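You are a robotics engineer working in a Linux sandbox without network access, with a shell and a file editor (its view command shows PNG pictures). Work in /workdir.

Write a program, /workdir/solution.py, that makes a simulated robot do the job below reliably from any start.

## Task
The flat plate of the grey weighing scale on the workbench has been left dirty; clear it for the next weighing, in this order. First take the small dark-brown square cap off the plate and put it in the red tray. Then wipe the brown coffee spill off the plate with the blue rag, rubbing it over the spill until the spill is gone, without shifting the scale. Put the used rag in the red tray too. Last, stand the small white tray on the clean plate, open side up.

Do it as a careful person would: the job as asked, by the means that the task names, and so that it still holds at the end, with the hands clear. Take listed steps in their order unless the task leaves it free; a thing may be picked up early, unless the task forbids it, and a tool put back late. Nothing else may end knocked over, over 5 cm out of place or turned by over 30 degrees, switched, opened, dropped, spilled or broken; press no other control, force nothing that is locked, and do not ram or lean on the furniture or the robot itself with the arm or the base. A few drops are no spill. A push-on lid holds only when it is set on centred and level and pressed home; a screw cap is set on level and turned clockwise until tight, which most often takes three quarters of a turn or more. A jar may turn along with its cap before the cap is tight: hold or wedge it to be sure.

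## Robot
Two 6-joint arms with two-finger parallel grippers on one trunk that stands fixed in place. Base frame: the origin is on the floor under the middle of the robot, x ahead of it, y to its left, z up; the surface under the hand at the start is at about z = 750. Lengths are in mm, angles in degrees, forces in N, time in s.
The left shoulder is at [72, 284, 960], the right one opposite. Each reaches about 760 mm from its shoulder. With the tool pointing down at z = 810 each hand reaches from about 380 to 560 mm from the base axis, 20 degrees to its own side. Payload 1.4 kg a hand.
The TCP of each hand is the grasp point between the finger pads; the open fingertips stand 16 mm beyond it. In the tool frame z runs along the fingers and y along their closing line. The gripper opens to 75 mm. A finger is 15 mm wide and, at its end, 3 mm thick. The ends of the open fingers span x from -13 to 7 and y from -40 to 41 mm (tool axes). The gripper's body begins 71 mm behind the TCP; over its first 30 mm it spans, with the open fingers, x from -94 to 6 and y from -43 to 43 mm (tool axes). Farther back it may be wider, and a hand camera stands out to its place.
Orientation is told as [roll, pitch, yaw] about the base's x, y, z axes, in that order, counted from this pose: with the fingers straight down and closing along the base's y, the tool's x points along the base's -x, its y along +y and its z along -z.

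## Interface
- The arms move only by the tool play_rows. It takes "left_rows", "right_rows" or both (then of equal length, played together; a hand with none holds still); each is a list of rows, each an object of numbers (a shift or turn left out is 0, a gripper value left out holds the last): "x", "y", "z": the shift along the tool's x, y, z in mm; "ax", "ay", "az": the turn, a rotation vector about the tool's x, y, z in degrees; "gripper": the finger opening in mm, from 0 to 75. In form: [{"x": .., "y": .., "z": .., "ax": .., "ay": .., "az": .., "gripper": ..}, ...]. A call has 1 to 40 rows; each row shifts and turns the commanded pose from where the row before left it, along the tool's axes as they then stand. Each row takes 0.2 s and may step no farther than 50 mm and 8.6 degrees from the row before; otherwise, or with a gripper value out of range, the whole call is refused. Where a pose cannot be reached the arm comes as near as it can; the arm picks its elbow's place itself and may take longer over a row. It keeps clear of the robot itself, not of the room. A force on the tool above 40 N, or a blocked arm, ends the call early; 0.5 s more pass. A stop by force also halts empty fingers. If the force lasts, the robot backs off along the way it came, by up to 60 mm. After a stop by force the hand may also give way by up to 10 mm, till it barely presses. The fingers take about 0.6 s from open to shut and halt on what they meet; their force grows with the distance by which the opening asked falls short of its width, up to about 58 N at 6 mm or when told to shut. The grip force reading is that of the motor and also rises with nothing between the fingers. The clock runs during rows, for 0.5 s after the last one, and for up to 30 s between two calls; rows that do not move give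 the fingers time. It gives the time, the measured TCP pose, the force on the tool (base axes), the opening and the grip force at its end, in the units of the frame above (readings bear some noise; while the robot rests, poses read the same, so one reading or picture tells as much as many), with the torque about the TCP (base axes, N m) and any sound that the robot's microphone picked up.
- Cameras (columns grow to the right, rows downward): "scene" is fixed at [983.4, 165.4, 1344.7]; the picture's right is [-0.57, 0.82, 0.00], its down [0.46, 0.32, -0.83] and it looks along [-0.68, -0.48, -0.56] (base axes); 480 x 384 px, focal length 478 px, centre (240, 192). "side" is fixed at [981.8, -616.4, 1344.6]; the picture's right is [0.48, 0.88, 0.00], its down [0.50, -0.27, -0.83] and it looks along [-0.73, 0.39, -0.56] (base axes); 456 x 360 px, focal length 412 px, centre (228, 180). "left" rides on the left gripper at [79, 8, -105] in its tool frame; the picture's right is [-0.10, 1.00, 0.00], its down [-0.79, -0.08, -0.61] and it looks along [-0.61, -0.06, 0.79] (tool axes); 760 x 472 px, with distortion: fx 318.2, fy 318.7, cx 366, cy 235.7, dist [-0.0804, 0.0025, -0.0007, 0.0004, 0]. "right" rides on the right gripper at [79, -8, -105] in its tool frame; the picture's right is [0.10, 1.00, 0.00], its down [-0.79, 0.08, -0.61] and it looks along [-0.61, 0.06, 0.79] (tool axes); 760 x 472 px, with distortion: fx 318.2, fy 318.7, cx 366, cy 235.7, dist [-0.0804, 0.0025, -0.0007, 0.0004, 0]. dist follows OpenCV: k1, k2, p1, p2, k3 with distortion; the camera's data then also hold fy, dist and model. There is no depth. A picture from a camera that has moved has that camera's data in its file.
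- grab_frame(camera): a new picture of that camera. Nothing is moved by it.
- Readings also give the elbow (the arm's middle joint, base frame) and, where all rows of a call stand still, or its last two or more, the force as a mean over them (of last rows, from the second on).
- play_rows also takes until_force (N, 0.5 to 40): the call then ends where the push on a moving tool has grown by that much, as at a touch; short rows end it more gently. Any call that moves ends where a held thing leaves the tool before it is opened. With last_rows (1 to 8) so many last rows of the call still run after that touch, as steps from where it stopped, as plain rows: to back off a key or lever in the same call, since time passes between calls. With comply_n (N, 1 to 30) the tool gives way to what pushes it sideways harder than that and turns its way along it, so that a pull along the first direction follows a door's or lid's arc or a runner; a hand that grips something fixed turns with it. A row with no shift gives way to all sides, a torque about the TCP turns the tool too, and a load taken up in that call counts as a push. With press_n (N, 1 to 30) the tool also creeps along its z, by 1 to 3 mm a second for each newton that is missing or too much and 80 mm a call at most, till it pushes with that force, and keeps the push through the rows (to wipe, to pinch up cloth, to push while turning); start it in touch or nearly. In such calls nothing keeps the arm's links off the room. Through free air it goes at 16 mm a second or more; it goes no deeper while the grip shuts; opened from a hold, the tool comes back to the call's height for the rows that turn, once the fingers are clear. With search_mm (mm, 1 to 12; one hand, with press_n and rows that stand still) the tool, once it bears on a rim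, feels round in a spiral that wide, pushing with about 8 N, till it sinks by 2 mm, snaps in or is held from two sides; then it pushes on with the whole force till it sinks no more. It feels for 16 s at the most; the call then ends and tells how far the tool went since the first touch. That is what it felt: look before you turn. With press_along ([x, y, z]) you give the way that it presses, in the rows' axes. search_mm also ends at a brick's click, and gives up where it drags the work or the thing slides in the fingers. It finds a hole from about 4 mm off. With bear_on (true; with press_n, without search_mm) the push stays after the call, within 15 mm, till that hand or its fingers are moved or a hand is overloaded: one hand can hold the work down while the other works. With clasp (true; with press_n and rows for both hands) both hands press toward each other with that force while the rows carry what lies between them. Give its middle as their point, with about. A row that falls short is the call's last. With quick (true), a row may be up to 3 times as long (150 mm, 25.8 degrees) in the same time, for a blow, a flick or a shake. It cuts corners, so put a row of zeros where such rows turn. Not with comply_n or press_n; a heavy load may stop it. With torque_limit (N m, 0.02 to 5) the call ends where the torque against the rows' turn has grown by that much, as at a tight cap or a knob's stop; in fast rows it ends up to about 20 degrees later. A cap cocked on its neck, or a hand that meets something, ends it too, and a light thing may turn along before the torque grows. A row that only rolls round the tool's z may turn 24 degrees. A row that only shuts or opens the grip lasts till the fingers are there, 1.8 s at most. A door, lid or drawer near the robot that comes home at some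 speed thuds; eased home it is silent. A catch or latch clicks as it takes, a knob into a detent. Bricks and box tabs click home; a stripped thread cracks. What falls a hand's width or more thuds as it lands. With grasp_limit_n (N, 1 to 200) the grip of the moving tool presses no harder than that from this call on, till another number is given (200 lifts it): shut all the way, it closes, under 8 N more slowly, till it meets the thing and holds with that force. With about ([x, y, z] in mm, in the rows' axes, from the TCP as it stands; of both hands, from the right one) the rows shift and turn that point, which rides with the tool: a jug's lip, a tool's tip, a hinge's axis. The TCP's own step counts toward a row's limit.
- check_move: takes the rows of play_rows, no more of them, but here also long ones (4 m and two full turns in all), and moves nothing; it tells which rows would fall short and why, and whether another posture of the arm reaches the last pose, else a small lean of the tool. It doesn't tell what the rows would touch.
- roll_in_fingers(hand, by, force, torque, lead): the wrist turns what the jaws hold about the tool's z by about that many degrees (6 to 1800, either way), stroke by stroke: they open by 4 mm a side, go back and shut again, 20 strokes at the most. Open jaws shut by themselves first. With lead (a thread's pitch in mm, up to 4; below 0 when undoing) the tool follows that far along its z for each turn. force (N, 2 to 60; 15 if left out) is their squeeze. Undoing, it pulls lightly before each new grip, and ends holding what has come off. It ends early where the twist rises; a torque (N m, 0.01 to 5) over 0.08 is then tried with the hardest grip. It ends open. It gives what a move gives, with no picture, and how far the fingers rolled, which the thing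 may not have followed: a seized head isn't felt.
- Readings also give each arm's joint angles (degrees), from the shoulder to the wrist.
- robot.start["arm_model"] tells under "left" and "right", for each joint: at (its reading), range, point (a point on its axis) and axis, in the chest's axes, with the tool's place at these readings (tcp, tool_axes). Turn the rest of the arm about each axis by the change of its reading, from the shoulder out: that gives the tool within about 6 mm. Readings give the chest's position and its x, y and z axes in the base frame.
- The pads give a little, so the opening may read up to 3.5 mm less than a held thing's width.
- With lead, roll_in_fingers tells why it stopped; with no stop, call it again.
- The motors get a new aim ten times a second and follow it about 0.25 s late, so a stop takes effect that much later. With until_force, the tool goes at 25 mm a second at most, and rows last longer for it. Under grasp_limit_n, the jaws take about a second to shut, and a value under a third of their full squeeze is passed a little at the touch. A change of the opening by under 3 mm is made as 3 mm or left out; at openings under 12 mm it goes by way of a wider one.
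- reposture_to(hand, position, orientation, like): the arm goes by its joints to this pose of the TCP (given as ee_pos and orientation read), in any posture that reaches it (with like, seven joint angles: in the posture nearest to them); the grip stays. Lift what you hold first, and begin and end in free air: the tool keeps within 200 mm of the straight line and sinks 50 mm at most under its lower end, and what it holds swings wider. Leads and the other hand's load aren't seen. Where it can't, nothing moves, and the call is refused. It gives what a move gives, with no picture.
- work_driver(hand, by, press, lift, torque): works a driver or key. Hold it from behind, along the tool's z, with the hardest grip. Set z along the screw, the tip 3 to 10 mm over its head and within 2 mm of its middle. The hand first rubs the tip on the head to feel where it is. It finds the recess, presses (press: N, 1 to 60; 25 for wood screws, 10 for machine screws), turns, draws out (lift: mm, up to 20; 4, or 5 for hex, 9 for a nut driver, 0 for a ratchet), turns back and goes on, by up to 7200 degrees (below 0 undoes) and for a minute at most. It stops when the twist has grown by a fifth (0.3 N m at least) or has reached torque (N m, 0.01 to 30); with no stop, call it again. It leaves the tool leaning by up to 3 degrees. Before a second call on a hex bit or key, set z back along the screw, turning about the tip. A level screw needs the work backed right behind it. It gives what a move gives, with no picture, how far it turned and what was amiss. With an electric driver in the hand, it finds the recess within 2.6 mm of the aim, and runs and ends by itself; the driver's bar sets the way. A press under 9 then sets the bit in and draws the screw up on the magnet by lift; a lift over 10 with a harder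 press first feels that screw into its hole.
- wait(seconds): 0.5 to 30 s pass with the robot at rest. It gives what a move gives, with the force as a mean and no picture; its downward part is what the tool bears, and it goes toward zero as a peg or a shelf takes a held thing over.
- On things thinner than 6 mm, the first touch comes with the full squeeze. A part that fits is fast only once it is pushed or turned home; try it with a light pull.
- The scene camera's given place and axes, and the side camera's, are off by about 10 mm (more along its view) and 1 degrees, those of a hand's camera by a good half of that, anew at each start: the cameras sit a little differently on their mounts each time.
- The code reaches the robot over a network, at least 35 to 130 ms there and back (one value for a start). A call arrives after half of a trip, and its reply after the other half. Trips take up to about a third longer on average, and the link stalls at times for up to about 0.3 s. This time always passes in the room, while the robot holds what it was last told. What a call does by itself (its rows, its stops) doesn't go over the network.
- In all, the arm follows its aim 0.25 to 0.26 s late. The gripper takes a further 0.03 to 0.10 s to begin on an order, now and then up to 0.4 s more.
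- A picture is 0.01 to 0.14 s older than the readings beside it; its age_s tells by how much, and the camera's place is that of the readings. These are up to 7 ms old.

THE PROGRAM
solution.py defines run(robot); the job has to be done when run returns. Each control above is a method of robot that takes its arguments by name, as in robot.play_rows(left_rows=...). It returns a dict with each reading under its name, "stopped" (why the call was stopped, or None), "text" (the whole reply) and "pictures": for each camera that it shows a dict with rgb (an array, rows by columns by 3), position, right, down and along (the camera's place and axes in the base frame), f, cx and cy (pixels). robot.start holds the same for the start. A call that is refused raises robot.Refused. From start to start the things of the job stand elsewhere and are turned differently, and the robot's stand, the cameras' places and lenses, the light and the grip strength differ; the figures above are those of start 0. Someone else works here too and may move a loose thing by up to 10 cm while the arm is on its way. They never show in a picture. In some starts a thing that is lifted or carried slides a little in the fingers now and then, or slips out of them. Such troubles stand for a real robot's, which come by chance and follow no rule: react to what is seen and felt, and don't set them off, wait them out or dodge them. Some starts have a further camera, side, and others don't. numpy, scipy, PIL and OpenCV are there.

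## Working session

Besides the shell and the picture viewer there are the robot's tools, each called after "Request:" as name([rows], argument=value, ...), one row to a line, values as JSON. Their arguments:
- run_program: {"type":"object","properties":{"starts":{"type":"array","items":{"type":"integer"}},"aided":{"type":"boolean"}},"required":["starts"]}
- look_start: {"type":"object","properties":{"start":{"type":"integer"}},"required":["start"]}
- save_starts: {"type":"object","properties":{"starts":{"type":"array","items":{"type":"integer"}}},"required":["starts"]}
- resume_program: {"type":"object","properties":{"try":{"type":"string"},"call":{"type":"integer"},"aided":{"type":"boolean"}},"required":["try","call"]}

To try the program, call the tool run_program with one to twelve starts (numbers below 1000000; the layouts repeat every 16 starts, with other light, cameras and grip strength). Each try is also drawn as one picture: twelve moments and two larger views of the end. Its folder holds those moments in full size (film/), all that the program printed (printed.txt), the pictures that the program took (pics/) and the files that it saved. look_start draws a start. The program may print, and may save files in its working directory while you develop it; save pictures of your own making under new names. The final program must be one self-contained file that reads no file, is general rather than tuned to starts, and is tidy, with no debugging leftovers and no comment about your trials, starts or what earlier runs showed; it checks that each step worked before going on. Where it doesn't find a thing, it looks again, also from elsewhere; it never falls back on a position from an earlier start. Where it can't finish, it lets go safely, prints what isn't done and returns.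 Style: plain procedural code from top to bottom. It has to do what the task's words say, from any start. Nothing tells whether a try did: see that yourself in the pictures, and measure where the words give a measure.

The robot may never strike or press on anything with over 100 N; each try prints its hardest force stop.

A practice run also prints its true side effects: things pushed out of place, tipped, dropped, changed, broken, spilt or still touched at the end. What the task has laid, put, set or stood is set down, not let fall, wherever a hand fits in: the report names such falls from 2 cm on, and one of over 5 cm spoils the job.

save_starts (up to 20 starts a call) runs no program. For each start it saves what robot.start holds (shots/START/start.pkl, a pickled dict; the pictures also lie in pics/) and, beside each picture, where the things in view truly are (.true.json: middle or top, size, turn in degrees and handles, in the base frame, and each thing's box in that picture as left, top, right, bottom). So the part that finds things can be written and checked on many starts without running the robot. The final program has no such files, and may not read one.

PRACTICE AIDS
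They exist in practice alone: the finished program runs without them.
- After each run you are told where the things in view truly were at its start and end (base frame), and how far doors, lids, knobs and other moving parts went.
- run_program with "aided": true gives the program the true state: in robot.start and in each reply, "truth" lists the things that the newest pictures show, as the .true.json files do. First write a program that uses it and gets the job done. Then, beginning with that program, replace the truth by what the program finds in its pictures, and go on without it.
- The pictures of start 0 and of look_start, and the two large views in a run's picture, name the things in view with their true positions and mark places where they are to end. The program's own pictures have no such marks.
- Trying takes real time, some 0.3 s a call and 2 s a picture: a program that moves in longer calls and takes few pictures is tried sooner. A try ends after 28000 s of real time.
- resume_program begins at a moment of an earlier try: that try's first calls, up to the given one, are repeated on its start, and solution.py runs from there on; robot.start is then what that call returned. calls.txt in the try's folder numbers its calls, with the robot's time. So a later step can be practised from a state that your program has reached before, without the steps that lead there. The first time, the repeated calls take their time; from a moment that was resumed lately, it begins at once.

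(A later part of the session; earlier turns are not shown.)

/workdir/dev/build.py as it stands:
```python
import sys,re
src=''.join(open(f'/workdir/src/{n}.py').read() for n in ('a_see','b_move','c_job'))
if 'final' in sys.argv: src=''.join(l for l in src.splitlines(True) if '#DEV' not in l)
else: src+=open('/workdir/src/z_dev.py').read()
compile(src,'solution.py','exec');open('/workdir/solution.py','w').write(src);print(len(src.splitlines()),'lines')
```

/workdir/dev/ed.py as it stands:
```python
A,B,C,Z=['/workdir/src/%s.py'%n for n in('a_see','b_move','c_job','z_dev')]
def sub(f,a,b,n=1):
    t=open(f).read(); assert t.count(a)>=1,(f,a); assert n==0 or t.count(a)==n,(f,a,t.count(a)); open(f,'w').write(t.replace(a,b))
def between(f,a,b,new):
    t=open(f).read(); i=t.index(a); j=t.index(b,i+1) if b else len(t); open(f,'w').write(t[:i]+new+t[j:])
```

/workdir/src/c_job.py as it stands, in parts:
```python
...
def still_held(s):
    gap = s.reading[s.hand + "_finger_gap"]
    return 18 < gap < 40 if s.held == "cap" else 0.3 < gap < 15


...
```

Request:
run_program(starts=[7,8,9,10,11,12], aided=true)

```text
start 7: the program ran to its end; ended at 220 s after 167 calls; force stops 0; side effects: none; picture: runs/015_start7/film.png
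truly, at the start (base frame, mm): square bottle cap middle [400.0, -303.0, 781.0], turned 180.0 degrees; reject tray middle [270.0, -235.0, 767.0], turned -180.0 degrees; cleaning rag middle [258.0, -388.0, 751.0], its own corners [[337.0, -306.0, 751.0], [180.0, -309.0, 751.0], [181.0, -466.0, 753.0], [338.0, -463.0, 751.0]], 100% lying open; weighing tray middle [678.0, -381.0, 760.0], turned -158.0 degrees; kitchen scale pan top [450.0, -338.0, 768.0], turned -180.0 degrees; kitchen scale tare button middle [395.0, -234.0, 769.0], slid to -0.0 (shut 0.0, open 2.0); kitchen scale middle [450.0, -320.0, 759.0], turned -180.0 degrees; staking pin middle [139.0, -535.0, 796.0], slid to -0.0 (shut 0.0, open 6.0); right press trigger middle [73.0, -498.0, 785.0], slid to -0.0 (shut 0.0, open 3.0)
truly, at the end (base frame, mm): square bottle cap middle [269.0, -210.0, 767.0], turned -91.0 degrees; reject tray middle [270.0, -235.0, 767.0], turned 180.0 degrees; cleaning rag middle [266.0, -244.0, 769.0], its own corners [[318.0, -209.0, 755.0], [238.0, -221.0, 769.0], [208.0, -249.0, 757.0], [310.0, -243.0, 755.0]], 34% lying open; weighing tray middle [456.0, -341.0, 778.0], turned 180.0 degrees; kitchen scale pan top [450.0, -338.0, 768.0], turned -180.0 degrees; kitchen scale tare button middle [395.0, -234.0, 769.0], slid to -0.0 (shut 0.0, open 2.0); kitchen scale middle [450.0, -320.0, 759.0], turned -180.0 degrees; right press trigger middle [73.0, -498.0, 785.0], slid to -0.0 (shut 0.0, open 3.0); middle press air lever middle [682.0, -486.0, 794.0], turned to 0.0 degrees (shut 90.0, open 0.0)
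truly, parts that move: kitchen scale tare button slides from 0 (shut) to 2 (open) mm: -0 at the start, -0 to -0 on the way, -0 at the end; staking pin slides from 0 (shut) to 6 (open) mm: -0 at the start, -0 to -0 on the way, -0 at the end; right press trigger slides from 0 (shut) to 3 (open) mm: -0 at the start, -0 to -0 on the way, -0 at the end; middle press air lever turns from 90 (shut) to 0 (open) degrees: 0 at the start, 0 to 0 on the way, 0 at the end; middle press trigger slides from 0 (shut) to 3 (open) mm: -0 at the start, -0 to -0 on the way, -0 at the end
Done: cap and rag are in the red tray, and the white tray stands on the clean plate.

start 8: the program ran to its end; ended at 221 s after 168 calls; force stops 0; side effects: none; picture: runs/015_start8/film.png
truly, at the start (base frame, mm): square bottle cap middle [386.0, -314.0, 781.0], turned 172.0 degrees; reject tray middle [270.0, -235.0, 767.0], turned -180.0 degrees; cleaning rag middle [258.0, -388.0, 751.0], its own corners [[337.0, -306.0, 751.0], [180.0, -309.0, 751.0], [181.0, -466.0, 753.0], [338.0, -463.0, 751.0]], 100% lying open; weighing tray middle [668.0, -384.0, 760.0], turned -137.0 degrees; kitchen scale pan top [450.0, -338.0, 768.0], turned -180.0 degrees; kitchen scale tare button middle [395.0, -234.0, 769.0], slid to -0.0 (shut 0.0, open 2.0); kitchen scale middle [450.0, -320.0, 759.0], turned -180.0 degrees; staking pin middle [139.0, -535.0, 796.0], slid to -0.0 (shut 0.0, open 6.0); right press trigger middle [73.0, -498.0, 785.0], slid to -0.0 (shut 0.0, open 3.0)
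truly, at the end (base frame, mm): square bottle cap middle [271.0, -208.0, 767.0], turned -91.0 degrees; reject tray middle [270.0, -235.0, 767.0], turned 180.0 degrees; cleaning rag middle [270.0, -242.0, 766.0], its own corners [[312.0, -192.0, 755.0], [233.0, -208.0, 756.0], [208.0, -244.0, 755.0], [322.0, -286.0, 755.0]], 35% lying open; weighing tray middle [450.0, -331.0, 778.0], turned -97.0 degrees; kitchen scale pan top [450.0, -338.0, 768.0], turned -180.0 degrees; kitchen scale middle [450.0, -320.0, 759.0], turned -180.0 degrees; kitchen scale tare button middle [395.0, -234.0, 769.0], slid to -0.0 (shut 0.0, open 2.0); wand stem middle [414.0, -697.0, 763.0], turned -115.0 degrees; middle press air lever middle [682.0, -486.0, 794.0], turned to 0.0 degrees (shut 90.0, open 0.0); wand stem middle [462.0, -710.0, 763.0], turned 157.0 degrees; parts tray middle [440.0, -730.0, 762.0], turned 177.0 degrees; wand stem middle [487.0, -726.0, 763.0], turned 164.0 degrees; wand stem middle [433.0, -760.0, 763.0], turned -96.0 degrees; hex key middle [590.0, -720.0, 752.0], turned -100.0 degrees; right press trigger middle [73.0, -498.0, 785.0], slid to -0.0 (shut 0.0, open 3.0); flocked tip middle [272.0, -780.0, 757.0], turned 71.0 degrees
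truly, parts that move: kitchen scale tare button slides from 0 (shut) to 2 (open) mm: -0 at the start, -0 to -0 on the way, -0 at the end; staking pin slides from 0 (shut) to 6 (open) mm: -0 at the start, -0 to -0 on the way, -0 at the end; right press trigger slides from 0 (shut) to 3 (open) mm: -0 at the start, -0 to -0 on the way, -0 at the end; middle press air lever turns from 90 (shut) to 0 (open) degrees: 0 at the start, 0 to 0 on the way, 0 at the end; middle press trigger slides from 0 (shut) to 3 (open) mm: -0 at the start, -0 to -0 on the way, -0 at the end
Done: cap and rag are in the red tray, and the white tray stands on the clean plate.

start 9: the program ran to its end; ended at 261 s after 198 calls; force stops 0; side effects: none; picture: runs/015_start9/film.png
truly, at the start (base frame, mm): square bottle cap middle [395.0, -302.0, 781.0], turned -150.0 degrees; reject tray middle [270.0, -235.0, 767.0], turned -180.0 degrees; cleaning rag middle [258.0, -388.0, 751.0], its own corners [[337.0, -306.0, 751.0], [180.0, -309.0, 751.0], [181.0, -466.0, 753.0], [338.0, -463.0, 751.0]], 100% lying open; weighing tray middle [652.0, -303.0, 760.0], turned -109.0 degrees; kitchen scale pan top [450.0, -338.0, 768.0], turned -180.0 degrees; kitchen scale tare button middle [395.0, -234.0, 769.0], slid to -0.0 (shut 0.0, open 2.0); kitchen scale middle [450.0, -320.0, 759.0], turned -180.0 degrees; staking pin middle [139.0, -535.0, 796.0], slid to -0.0 (shut 0.0, open 6.0); right press trigger middle [73.0, -498.0, 785.0], slid to -0.0 (shut 0.0, open 3.0)
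truly, at the end (base frame, mm): square bottle cap middle [269.0, -208.0, 767.0], turned -90.0 degrees; reject tray middle [270.0, -235.0, 767.0], turned 180.0 degrees; cleaning rag middle [273.0, -249.0, 769.0], its own corners [[342.0, -224.0, 788.0], [218.0, -252.0, 755.0], [245.0, -274.0, 755.0], [328.0, -283.0, 755.0]], 31% lying open; weighing tray middle [458.0, -342.0, 778.0], turned -87.0 degrees; kitchen scale pan top [450.0, -338.0, 768.0], turned -180.0 degrees; kitchen scale tare button middle [395.0, -234.0, 769.0], slid to -0.0 (shut 0.0, open 2.0); kitchen scale middle [450.0, -320.0, 759.0], turned -180.0 degrees; staking pin middle [139.0, -535.0, 796.0], slid to -0.0 (shut 0.0, open 6.0); right press trigger middle [73.0, -498.0, 785.0], slid to -0.0 (shut 0.0, open 3.0); middle press air lever middle [682.0, -486.0, 794.0], turned to 0.0 degrees (shut 90.0, open 0.0)
truly, parts that move: kitchen scale tare button slides from 0 (shut) to 2 (open) mm: -0 at the start, -0 to -0 on the way, -0 at the end; staking pin slides from 0 (shut) to 6 (open) mm: -0 at the start, -0 to -0 on the way, -0 at the end; right press trigger slides from 0 (shut) to 3 (open) mm: -0 at the start, -0 to -0 on the way, -0 at the end; middle press air lever turns from 90 (shut) to 0 (open) degrees: 0 at the start, 0 to 0 on the way, 0 at the end; middle press trigger slides from 0 (shut) to 3 (open) mm: -0 at the start, -0 to -0 on the way, -0 at the end
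Done: cap and rag are in the red tray, and the white tray stands on the clean plate.

start 10: the program ran to its end; ended at 255 s after 208 calls; force stops 0; side effects: none; picture: runs/015_start10/film.png
truly, at the start (base frame, mm): square bottle cap middle [414.0, -303.0, 781.0], turned -172.0 degrees; reject tray middle [270.0, -235.0, 767.0], turned -180.0 degrees; cleaning rag middle [258.0, -388.0, 751.0], its own corners [[337.0, -306.0, 751.0], [180.0, -309.0, 751.0], [181.0, -466.0, 753.0], [338.0, -463.0, 751.0]], 100% lying open; weighing tray middle [692.0, -275.0, 760.0], turned -46.0 degrees; kitchen scale pan top [450.0, -338.0, 768.0], turned -180.0 degrees; staking pin middle [139.0, -535.0, 796.0], slid to -0.0 (shut 0.0, open 6.0); kitchen scale tare button middle [395.0, -234.0, 769.0], slid to -0.0 (shut 0.0, open 2.0); right press trigger middle [73.0, -498.0, 785.0], slid to -0.0 (shut 0.0, open 3.0); kitchen scale middle [450.0, -320.0, 759.0], turned -180.0 degrees
truly, at the end (base frame, mm): square bottle cap middle [271.0, -210.0, 767.0], turned -89.0 degrees; reject tray middle [270.0, -235.0, 767.0], turned 180.0 degrees; cleaning rag middle [269.0, -244.0, 767.0], its own corners [[341.0, -197.0, 761.0], [240.0, -209.0, 756.0], [199.0, -267.0, 755.0], [325.0, -286.0, 756.0]], 33% lying open; weighing tray middle [462.0, -342.0, 778.0], turned -87.0 degrees; kitchen scale pan top [450.0, -338.0, 768.0], turned -180.0 degrees; kitchen scale tare button middle [395.0, -234.0, 769.0], slid to -0.0 (shut 0.0, open 2.0); kitchen scale middle [450.0, -320.0, 759.0], turned -180.0 degrees; middle press air lever middle [682.0, -486.0, 794.0], turned to 0.0 degrees (shut 90.0, open 0.0)
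truly, parts that move: staking pin slides from 0 (shut) to 6 (open) mm: -0 at the start, -0 to -0 on the way, -0 at the end; kitchen scale tare button slides from 0 (shut) to 2 (open) mm: -0 at the start, -0 to -0 on the way, -0 at the end; right press trigger slides from 0 (shut) to 3 (open) mm: -0 at the start, -0 to -0 on the way, -0 at the end; middle press air lever turns from 90 (shut) to 0 (open) degrees: 0 at the start, 0 to 0 on the way, 0 at the end; middle press trigger slides from 0 (shut) to 3 (open) mm: -0 at the start, -0 to -0 on the way, -0 at the end
Setback while trying to stand the white tray on the plate: stopped in row 2 (right hand): the held thing left the tool; the commanded pose is now the measured one
Done: cap and rag are in the red tray, and the white tray stands on the clean plate.

start 11: the program ran to its end; ended at 252 s after 188 calls; force stops 0; side effects: none; picture: runs/015_start11/film.png
truly, at the start (base frame, mm): square bottle cap middle [388.0, -317.0, 781.0], turned 87.0 degrees; reject tray middle [270.0, -235.0, 767.0], turned -180.0 degrees; cleaning rag middle [258.0, -388.0, 751.0], its own corners [[337.0, -306.0, 751.0], [180.0, -309.0, 751.0], [181.0, -466.0, 753.0], [338.0, -463.0, 751.0]], 100% lying open; weighing tray middle [623.0, -266.0, 760.0], turned -63.0 degrees; kitchen scale pan top [450.0, -338.0, 768.0], turned -180.0 degrees; kitchen scale tare button middle [395.0, -234.0, 769.0], slid to -0.0 (shut 0.0, open 2.0); right press trigger middle [73.0, -498.0, 785.0], slid to -0.0 (shut 0.0, open 3.0); kitchen scale middle [450.0, -320.0, 759.0], turned -180.0 degrees; wand stem middle [414.0, -697.0, 763.0], turned -115.0 degrees; wand stem middle [462.0, -710.0, 763.0], turned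 157.0 degrees; parts tray middle [440.0, -730.0, 762.0], turned 177.0 degrees; flocked tip middle [272.0, -780.0, 757.0], turned 71.0 degrees; wand stem middle [487.0, -726.0, 763.0], turned 164.0 degrees; wand stem middle [433.0, -760.0, 763.0], turned -96.0 degrees
truly, at the end (base frame, mm): square bottle cap middle [271.0, -204.0, 767.0], turned 175.0 degrees; reject tray middle [270.0, -235.0, 767.0], turned -180.0 degrees; cleaning rag middle [268.0, -240.0, 767.0], its own corners [[340.0, -209.0, 755.0], [201.0, -237.0, 755.0], [221.0, -286.0, 781.0], [323.0, -263.0, 755.0]], 31% lying open; weighing tray middle [459.0, -345.0, 778.0], turned -86.0 degrees; kitchen scale pan top [450.0, -338.0, 768.0], turned -180.0 degrees; kitchen scale tare button middle [395.0, -234.0, 769.0], slid to -0.0 (shut 0.0, open 2.0); kitchen scale middle [450.0, -320.0, 759.0], turned -180.0 degrees; right press trigger middle [73.0, -498.0, 785.0], slid to -0.0 (shut 0.0, open 3.0); middle press air lever middle [682.0, -486.0, 794.0], turned to 0.0 degrees (shut 90.0, open 0.0)
truly, parts that move: kitchen scale tare button slides from 0 (shut) to 2 (open) mm: -0 at the start, -0 to -0 on the way, -0 at the end; right press trigger slides from 0 (shut) to 3 (open) mm: -0 at the start, -0 to -0 on the way, -0 at the end; middle press air lever turns from 90 (shut) to 0 (open) degrees: 0 at the start, 0 to 0 on the way, 0 at the end; staking pin slides from 0 (shut) to 6 (open) mm: -0 at the start, -0 to -0 on the way, -0 at the end
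Done: cap and rag are in the red tray, and the white tray stands on the clean plate.

start 12: the program ran to its end; ended at 240 s after 187 calls; force stops 0; side effects: none; picture: runs/015_start12/film.png
truly, at the start (base frame, mm): square bottle cap middle [388.0, -297.0, 781.0], turned 20.0 degrees; reject tray middle [270.0, -235.0, 767.0], turned -180.0 degrees; cleaning rag middle [258.0, -388.0, 751.0], its own corners [[337.0, -306.0, 751.0], [180.0, -309.0, 751.0], [181.0, -466.0, 753.0], [338.0, -463.0, 751.0]], 100% lying open; weighing tray middle [640.0, -360.0, 760.0], turned -6.0 degrees; kitchen scale pan top [450.0, -338.0, 768.0], turned -180.0 degrees; kitchen scale tare button middle [395.0, -234.0, 769.0], slid to -0.0 (shut 0.0, open 2.0); kitchen scale middle [450.0, -320.0, 759.0], turned -180.0 degrees; staking pin middle [139.0, -535.0, 796.0], slid to -0.0 (shut 0.0, open 6.0); right press trigger middle [73.0, -498.0, 785.0], slid to -0.0 (shut 0.0, open 3.0)
truly, at the end (base frame, mm): square bottle cap middle [275.0, -213.0, 767.0], turned 91.0 degrees; reject tray middle [270.0, -235.0, 767.0], turned 180.0 degrees; cleaning rag middle [275.0, -244.0, 767.0], its own corners [[341.0, -241.0, 758.0], [228.0, -204.0, 755.0], [231.0, -250.0, 755.0], [340.0, -249.0, 757.0]], 27% lying open; weighing tray middle [456.0, -339.0, 778.0], turned 1.0 degrees; kitchen scale pan top [450.0, -338.0, 768.0], turned -180.0 degrees; kitchen scale tare button middle [395.0, -234.0, 769.0], slid to -0.0 (shut 0.0, open 2.0); kitchen scale middle [450.0, -320.0, 759.0], turned -180.0 degrees; right press trigger middle [73.0, -498.0, 785.0], slid to -0.0 (shut 0.0, open 3.0); middle press air lever middle [682.0, -486.0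, 794.0], turned to 0.0 degrees (shut 90.0, open 0.0)
truly, parts that move: kitchen scale tare button slides from 0 (shut) to 2 (open) mm: -0 at the start, -0 to -0 on the way, -0 at the end; staking pin slides from 0 (shut) to 6 (open) mm: -0 at the start, -0 to -0 on the way, -0 at the end; right press trigger slides from 0 (shut) to 3 (open) mm: -0 at the start, -0 to -0 on the way, -0 at the end; middle press air lever turns from 90 (shut) to 0 (open) degrees: 0 at the start, 0 to 0 on the way, 0 at the end
Done: cap and rag are in the red tray, and the white tray stands on the clean plate.
```

```bash
cd /workdir; awk '/stand the white/{f=1} f' runs/015_start10/log.txt | grep -v "search\|wide\|  fit\|] look\|red tray\|check 0" | sed 's/\[ */[/g; s/  */ /g; s/ tilt .*//' | cut -c1-170
```

```text
===== stand the white tray on the plate
 scale [458. -324.1 750.1 0.2 0.4 179.7] err [8. -4.1 0.1] yaw -0.3 rel [0. 0. 0.]
 option -8.86 0.0 [508.1 -232.5 970. ] [453.1 8.6 9.7 28.1 0. -20. 0. ]
 [136] 187.9 move [509.6 -235.5 968.2] [27.9 0.8 -20.1 -0.1] off [-1.5 2.9 1.8] F [-5.3, -1.0, -2.5] gap 75.0 0.0 
 white tray [704. -276.2 750. 0. -0. 133.7] err [12. -1.2 -0. ] yaw -0.3 rel [-3.7 -4.2 1.7]
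 white tray [703.8 -276.4 750. 0. -0. 133.7] err [11.8 -1.4 -0. ] yaw -0.3 rel [-3.5 -4.1 1.7]
 option 6.63 6.57 [643.6 -249.6 813.8] [585.6 5. -146.5 38.7 0. -32. -0. ]
 [140] 191.5 move [579.7 -255.8 881.8] [36.6 0.1 -28. -0. ] off [3.1 -2.8 -6.1] F [-9.7, -0.2, -0.7] gap 75.0 0.1 
 [141] 192.9 move [621.5 -274. 833.6] [40.9 -0.6 -32.4 0.2] off [-2.9 0.6 -4.7] F [-9.3, 0.5, 0.6] gap 75.0 0.0 
 [142] 193.7 move [620.4 -274.4 827.4] [41.2 -0.1 -32.1 0. ] off [-1.8 1. 1.5] F [-6.5, 1.0, -0.2] gap 75.0 0.0 
 white tray [705.6 -276.3 750. 0. 0. 133.8] err [13.6 -1.3 -0. ] yaw -0.2 rel [-5.2 -4.1 1.7]
 approach white tray 1.8715061460089448
 [144] 195.4 move [621.3 -273.3 826.7] [41.7 -0.3 -32.3 0.1] off F [-5.4, 0.3, 0.5] gap 29.5 0.1 
 close in white tray 0.0
 [145] 196.5 move [632.1 -263.1 798.2] [40.2 0.7 -32.2 -0.2] off [2. 2.8 0.4] F [-13.1, -0.2, 1.0] gap 29.5 0.1 
 [146] 197.4 move [637. -259.1 796.1] [39.5 -0.1 -32.4 0. ] off [-2.9 -1.1 2.5] F [-3.8, -0.7, 0.1] gap 29.5 0.1 
 [147] 198.2 move [634.6 -260.3 795.4] [39.6 0.2 -31.7 -0.1] off [-0.4 0.1 3.2] F [0.8, -0.6, -0.1] gap 29.5 0.1 
 [148] 198.9 move [633.1 -259.6 795.4] [39.8 0.3 -31.5 -0.1] off [1.1 -0.6 3.2] F [8.7, -1.2, -1.6] gap 29.5 0.1 
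 [149] 199.7 move [633.1 -259.9 794.9] [39.7 0.3 -31.5 -0.1] off [1.1 -0.3 3.7] F [3.5, -0.3, -1.7] gap 29.5 0.0 
 white tray [706.6 -274.5 750. 0. 0. 133.7] err [14.6 0.5 0. ] yaw -0.3 rel [-6.2 -5.8 1.7]
 close in white tray 2.0974723995863314
 [151] 201.2 move [645.1 -247.1 788.7] [38.7 -0.7 -32.8 0.2] off [1.3 -0.7 -14.9] F [-8.9, -0.8, 1.2] gap 29.5 0.2 
 [152] 201.9 move [648.5 -247.3 771. ] [38.5 -0.2 -32.2 0.1] off [-2.1 -0.5 2.8] F [-13.5, -0.6, 1.1] gap 29.5 0.0 
 [153] 202.7 move [648.2 -248. 772.8] [38.5 0. -32. -0. ] off [-1.9 0.2 1. ] F [-7.4, -0.5, 0.4] gap 29.5 0.0 
 white tray [706. -274.5 750. 0. 0. 132.7] err [14. 0.5 -0. ] yaw -1.3 rel [-5.6 -5.9 1.7]
 close in white tray 1.7320941851187106
 [155] 205.4 move [646.6 -247.5 773.1] [38.4 0.3 -31.9 -0.1] off F [3.4, 0.9, 0.9] gap 2.4 36.8 
 [156] 206.7 move [637.6 -247.5 794.6] [37.8 1.8 -30.4 -0.5] off [8.7 0.9 19.2] F [-8.5, 0.1, -2.1] gap 2.4 36.4 
 [157] 207.9 move [649.7 -245.3 820.8] [36.9 -0.3 -32.5 0.1] off [-3.4 -1.3 -7. ] F [0.8, -0.2, -0.2] gap 0.9 0.1 stopped in row 2 (right hand): the held thing left the t
!!!!! stopped in row 2 (right hand): the held thing left the tool; the commanded pose is now the measured one
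 option 0.0 8.58 [647.6 -247.6 820.8] [589.8 5.1 -139.5 38.4 0.3 -32. -0.1]
 [159] 209.0 move [647.1 -247.4 820.8] [38.3 0.2 -31.7 -0.1] off [0.5 -0.2 0. ] F [10.6, 0.3, -0.6] gap 0.9 0.0 
 [160] 210.1 move [651.3 -248.1 789.4] [38.4 -0.2 -32.2 0.1] off [-3.7 0.5 -8.3] F [-1.8, -0.5, 2.4] gap 0.9 0.1 
 [161] 210.9 move [646.8 -247.1 777.2] [38.5 0.2 -32.4 -0.1] off [0.7 -0.5 3.9] F [4.5, 0.6, 0.6] gap 0.9 0.1 
 [162] 212.8 move [650.3 -247.4 770.8] [38.5 -0.3 -33. 0.1] off F [4.2, -0.4, 2.3] gap 0.9 0.0 press 
 [163] 214.5 move [652.1 -247. 770.5] [38.6 -0.5 -33.4 0.2] off F [-3.5, 0.1, 4.0] gap 0.9 0.2 press 
 [164] 215.5 move [653.4 -246.7 770.2] [38.6 -0.5 -33.8 0.2] off F [-3.5, -0.1, 4.1] gap 20.9 0.4 
 [165] 216.4 move [643.2 -252.4 771.2] [39.4 -0.2 -33.8 0.1] off [-0. -3.8 19.8] F [12.4, 0.2, -1.1] gap 20.9 0.1 
 [166] 217.4 move [630.1 -260. 776.2] [39.6 1.6 -31.5 -0.4] off [13.1 3.9 14.8] F [9.9, 0.9, -2.8] gap 20.9 0.1 
 [167] 218.4 move [643.6 -258.1 793.2] [39.5 -0.7 -33.6 0.2] off [-0.4 1.9 -2.3] F [-5.7, -0.3, -1.1] gap 20.9 0.0 
 [168] 219.7 move [630.2 -270.3 829.3] [40.7 -1.4 -33.8 0.4] off [-3.3 -1. -5.1] F [14.1, -0.6, -1.1] gap 20.9 0.0 
 [169] 220.5 move [626.8 -272.2 826. ] [40.8 -0.7 -33.7 0.2] off [0.1 0.9 -1.7] F [-1.9, 0.6, -1.1] gap 20.9 0.1 
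 [170] 221.7 move [626.9 -272.4 826.3] [40.8 -0.8 -33.8 0.2] off F [4.1, 0.2, -0.1] gap 74.9 0.0 
 [171] 223.0 move [607.5 -293.2 869.5] [42.7 -0.9 -33.8 0.3] off [-3.2 0.2 2.5] F [7.8, -0.6, -0.2] gap 74.9 0.0 
 [172] 223.8 move [607.5 -293.2 869.4] [42.7 -0.9 -33.7 0.3] off F [7.3, -0.4, -0.9] gap 74.9 0.0 
===== stand the white tray on the plate
 scale [458.4 -323.7 750.1 0.2 0.4 179.8] err [8.4 -3.7 0.1] yaw -0.2 rel [0. 0. 0.]
 white tray [676.1 -277.8 750. -0. 0. 131.7] err [10.1 -4.8 -0. ] yaw -0.3 rel [-1.5 0.2 1.3]
 scale [458.4 -323.7 750.1 0.2 0.4 179.8] err [8.4 -3.7 0.1] yaw -0.2 rel [0. 0. 0.]
 white tray [675.9 -278.1 750. -0. 0.1 131.6] err [9.9 -5.1 -0. ] yaw -0.4 rel [-1.4 0.5 1.4]
 option 6.61 0.45 [616.7 -249.1 813.8] [559. 5.2 -146.5 36.4 0. -32. -0. ]
 [176] 226.2 move [589.5 -273.1 835. ] [39.4 0.7 -32.4 -0.2] off [1.5 1.1 -6.1] F [0.9, -1.6, 0.9] gap 74.9 0.0 
 [177] 226.9 move [590.5 -272.8 830.3] [38.6 0.2 -32.4 -0.1] off [0.5 0.8 -1.4] F [3.1, -0.8, 0.7] gap 74.9 0.1 
 scale [458.3 -323.7 750.1 0.1 0.4 179.8] err [8.3 -3.7 0.1] yaw -0.2 rel [0. 0. 0.]
 white tray [675.7 -278.5 750. 0. 0.1 131.3] err [9.7 -5.5 -0. ] yaw -0.7 rel [-1.2 0.9 1.4]
 approach white tray 0.7862562615362254
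 [179] 228.7 move [590.7 -275.2 829.3] [38.2 -0.3 -32.1 0.1] off F [-0.3, -0.3, -0.7] gap 30.4 0.1 
 [180] 229.4 move [591. -272.2 829.5] [38.2 -0.2 -32.1 0.1] off [-0.2 0.2 -0.5] F [-5.0, -0.7, 0.0] gap 30.4 0.0 
 close in white tray 0.0
 [181] 230.6 move [602.5 -258. 802. ] [36.9 0.6 -32.1 -0.2] off [2.5 -1.5 -3.3] F [-6.8, -0.5, 0.7] gap 30.4 0.1 
 [182] 231.4 move [606.7 -258. 800. ] [37. 0.2 -32.2 -0.1] off [-1.6 -1.5 -1.3] F [-12.1, -0.6, 1.1] gap 30.4 0.2 
 white tray [677.2 -278.5 750. 0. 0.1 131. ] err [11.2 -5.5 -0. ] yaw -1.0 rel [-2.6 0.9 1.4]
 close in white tray 1.8468302422312841
 [184] 233.2 move [616.9 -247.6 773.2] [35.9 -0. -31.6 0. ] off [1.4 -1.3 0.7] F [-9.6, -0.9, 1.3] gap 30.4 0.0 
 white tray [677.1 -278.2 750. 0. 0.1 130.5] err [11.1 -5.2 -0. ] yaw -1.5 rel [-2.6 0.6 1.4]
 close in white tray 0.8108754988898651
 [186] 234.5 move [619.3 -248.3 773.6] [35.3 -0.1 -32. 0. ] off [-0.7 0.2 0.3] F [-10.0, 0.0, 0.9] gap 30.4 0.0 
 [187] 236.1 move [622. -247.2 774.4] [35.1 -0.4 -32.4 0.1] off F [-5.9, -0.7, 0.7] gap 2.1 60.1 
 [188] 237.2 move [610.3 -250.5 794.3] [35.2 1.5 -29.9 -0.4] off [8.2 2.3 19.6] F [-10.8, -0.4, -1.3] gap 2.2 37.4 
 [189] 238.3 move [617.9 -249.6 812.1] [35.1 0.3 -31.6 -0.1] off [0.7 1.5 1.8] F [-7.7, 0.7, -3.0] gap 2.2 37.7 
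 in hand 40 46 [675.4 -279.7 787.8 0.1 0.7 130.3] [669.7 -282. 787.9 -0.3 1.2 128.5]
 white tray [669.7 -282. 787.9 -0.3 1.2 128.5] err [6.7 -6. 2.9] yaw -2.5 rel [2.1 1.4 4.3]
 option 0.01 0.0 [405.4 -284.5 848.8] [345.7 2.6 -111.5 -1. -0.2 -32.7 0.1]
 [192] 240.2 move [557.6 -259.3 820.1] [23.7 0.1 -32.9 -0. ] off [0.5 -3.6 -7.6] F [7.1, 0.6, -1.3] gap 2.2 37.7 
 [193] 241.5 move [500.5 -273.5 814.1] [10.8 -0.1 -32.5 0. ] off [-2.4 -0.8 -1.2] F [6.7, -0.8, -1.8] gap 2.2 37.3 
 [194] 242.9 move [436.5 -283.8 815.1] [-1.1 0.2 -32.5 -0.1] off [1.4 -0. -1.8] F [2.6, -1.2, -2.5] gap 2.2 36.8 
 scale [458.8 -323.7 750.1 0.1 0.4 179.8] err [8.8 -3.7 0.1] yaw -0.2 rel [0. 0. 0.]
 in hand 37 46 [458.7 -340.1 793.1 0.8 0.5 89.5] [456.3 -339.3 793.2 1. 0.9 89.2]
 white tray [456.3 -339.3 793.2 1. 0.9 89.2] err [3.3 0.7 4.2] yaw -2.8 rel [5.7 -4.5 4.1]
 option 0.0 0.0 [407.4 -285.3 848.2] [347.7 2.4 -112.1 -0.6 -0.4 -33.1 0.1]
 [197] 244.4 move [440.7 -285. 816.5] [-1.1 -0.3 -33.5 0.1] off [-0.5 0.5 -3.5] F [4.5, 0.5, -1.3] gap 2.2 37.1 
 [198] 245.3 move [441.1 -286.1 800.8] [-0. -0.6 -34. 0.2] off [-0.9 1.5 -2.8] F [-0.8, -0.1, 1.5] gap 2.2 37.0 
 [199] 246.1 move [438.3 -284.6 795.8] [-0.2 -0.6 -33. 0.2] off [2. 0.1 2.2] F [0.6, -1.1, -0.1] gap 2.2 37.2 
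 [200] 247.9 move [445.6 -284.6 792.9] [-0.2 -0.6 -34.6 0.2] off F [-2.6, -0.2, 3.6] gap 2.2 36.8 press 
 [201] 248.8 move [444. -284.5 789.6] [-0.2 -0.6 -34. 0.2] off F [-1.7, -0.9, 0.9] gap 26.2 0.2 
 [202] 249.8 move [431.3 -285.2 805.5] [-0.2 -0.6 -33.7 0.2] off [-1.3 0.3 4.8] F [3.5, -1.4, -1.6] gap 26.2 0.1 
 [203] 251.0 move [408.5 -284.5 843.5] [-0.3 -0.7 -33.8 0.2] off [-0.9 -0.8 -0. ] F [5.2, -1.2, -2.0] gap 26.2 0.0 
 [204] 252.1 move [405.8 -284.4 842.8] [-0.4 -0.9 -33.6 0.3] off F [3.2, 0.3, -1.3] gap 75.0 0.1 
 option -9.71 0.0 [397.8 -169.8 890. ] [362. 21.1 -70.3 -24.5 0. 0. -0. ]
 [206] 254.2 move [402.2 -194.2 880.4] [-19.3 0.4 -7.2 -0. ] off [0.2 1.4 0.2] F [-4.7, -2.3, -0.7] gap 75.0 0.1 
 [207] 255.2 move [397. -169.3 890.5] [-24.7 -0.2 -0.1 0. ] off [0.8 -0.5 -0.5] F [-5.1, -2.0, -0.3] gap 75.0 0.1 
 scale [458.8 -323.4 750.1 0.2 0.4 179.9] err [8.8 -3.4 0.1] yaw -0.1 rel [0. 0. 0.]
 white tray [470.6 -345.8 768.1 -0. -0. 92.2] err [8.6 -3.8 0.1] yaw -0.8 rel [0.3 0.3 0.2]
```

View /workdir/runs/015_start10/film.png

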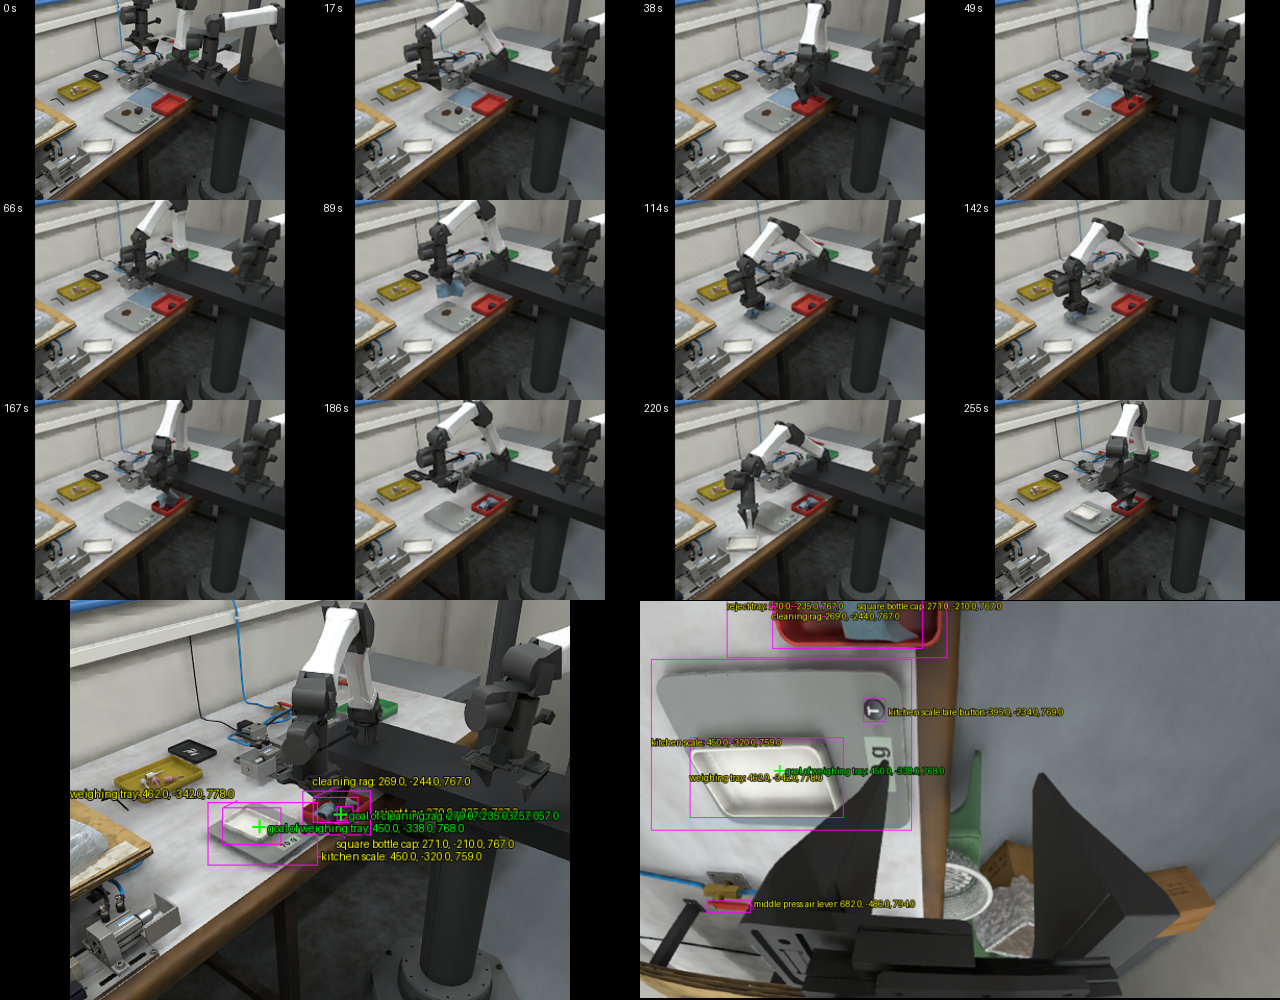

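```bash
cd /workdir && python3 - <<'EOF'
import sys; sys.path.insert(0,'dev')
from ed import *
sub(C,'''    gap = s.reading[s.hand + "_finger_gap"]
    return 18 < gap < 40 if s.held == "cap" else 0.3 < gap < 15
''','''    least, most = (18, 45) if s.held == "cap" else (0.3, 15)
    return least < s.reading[s.hand + "_finger_gap"] < most and s.reading[s.hand + "_grip_force"] > 2
''')
EOF
python3 dev/build.py; grep -h "gap [0-3]\.[0-9] " runs/015*/log.txt | grep -o "gap [0-3]\.[0-9] [0-9.]*" | awk '{print $2, int($3/5)*5}' | sort | uniq -c | sort -k3,3n -k2,2n | head -30
```

```text
1385 lines
      6 0.9 0
     28 3.0 5
      2 3.2 5
      1 3.0 10
     66 3.1 10
      1 3.2 10
      1 3.0 15
     41 3.1 15
      1 3.4 15
     19 2.6 20
     22 2.7 20
      9 2.2 35
     12 2.4 35
     11 2.5 35
      7 1.8 45
     23 2.0 45
      3 1.8 50
     20 2.0 50
      1 2.1 50
     10 2.3 50
      1 2.1 60
```

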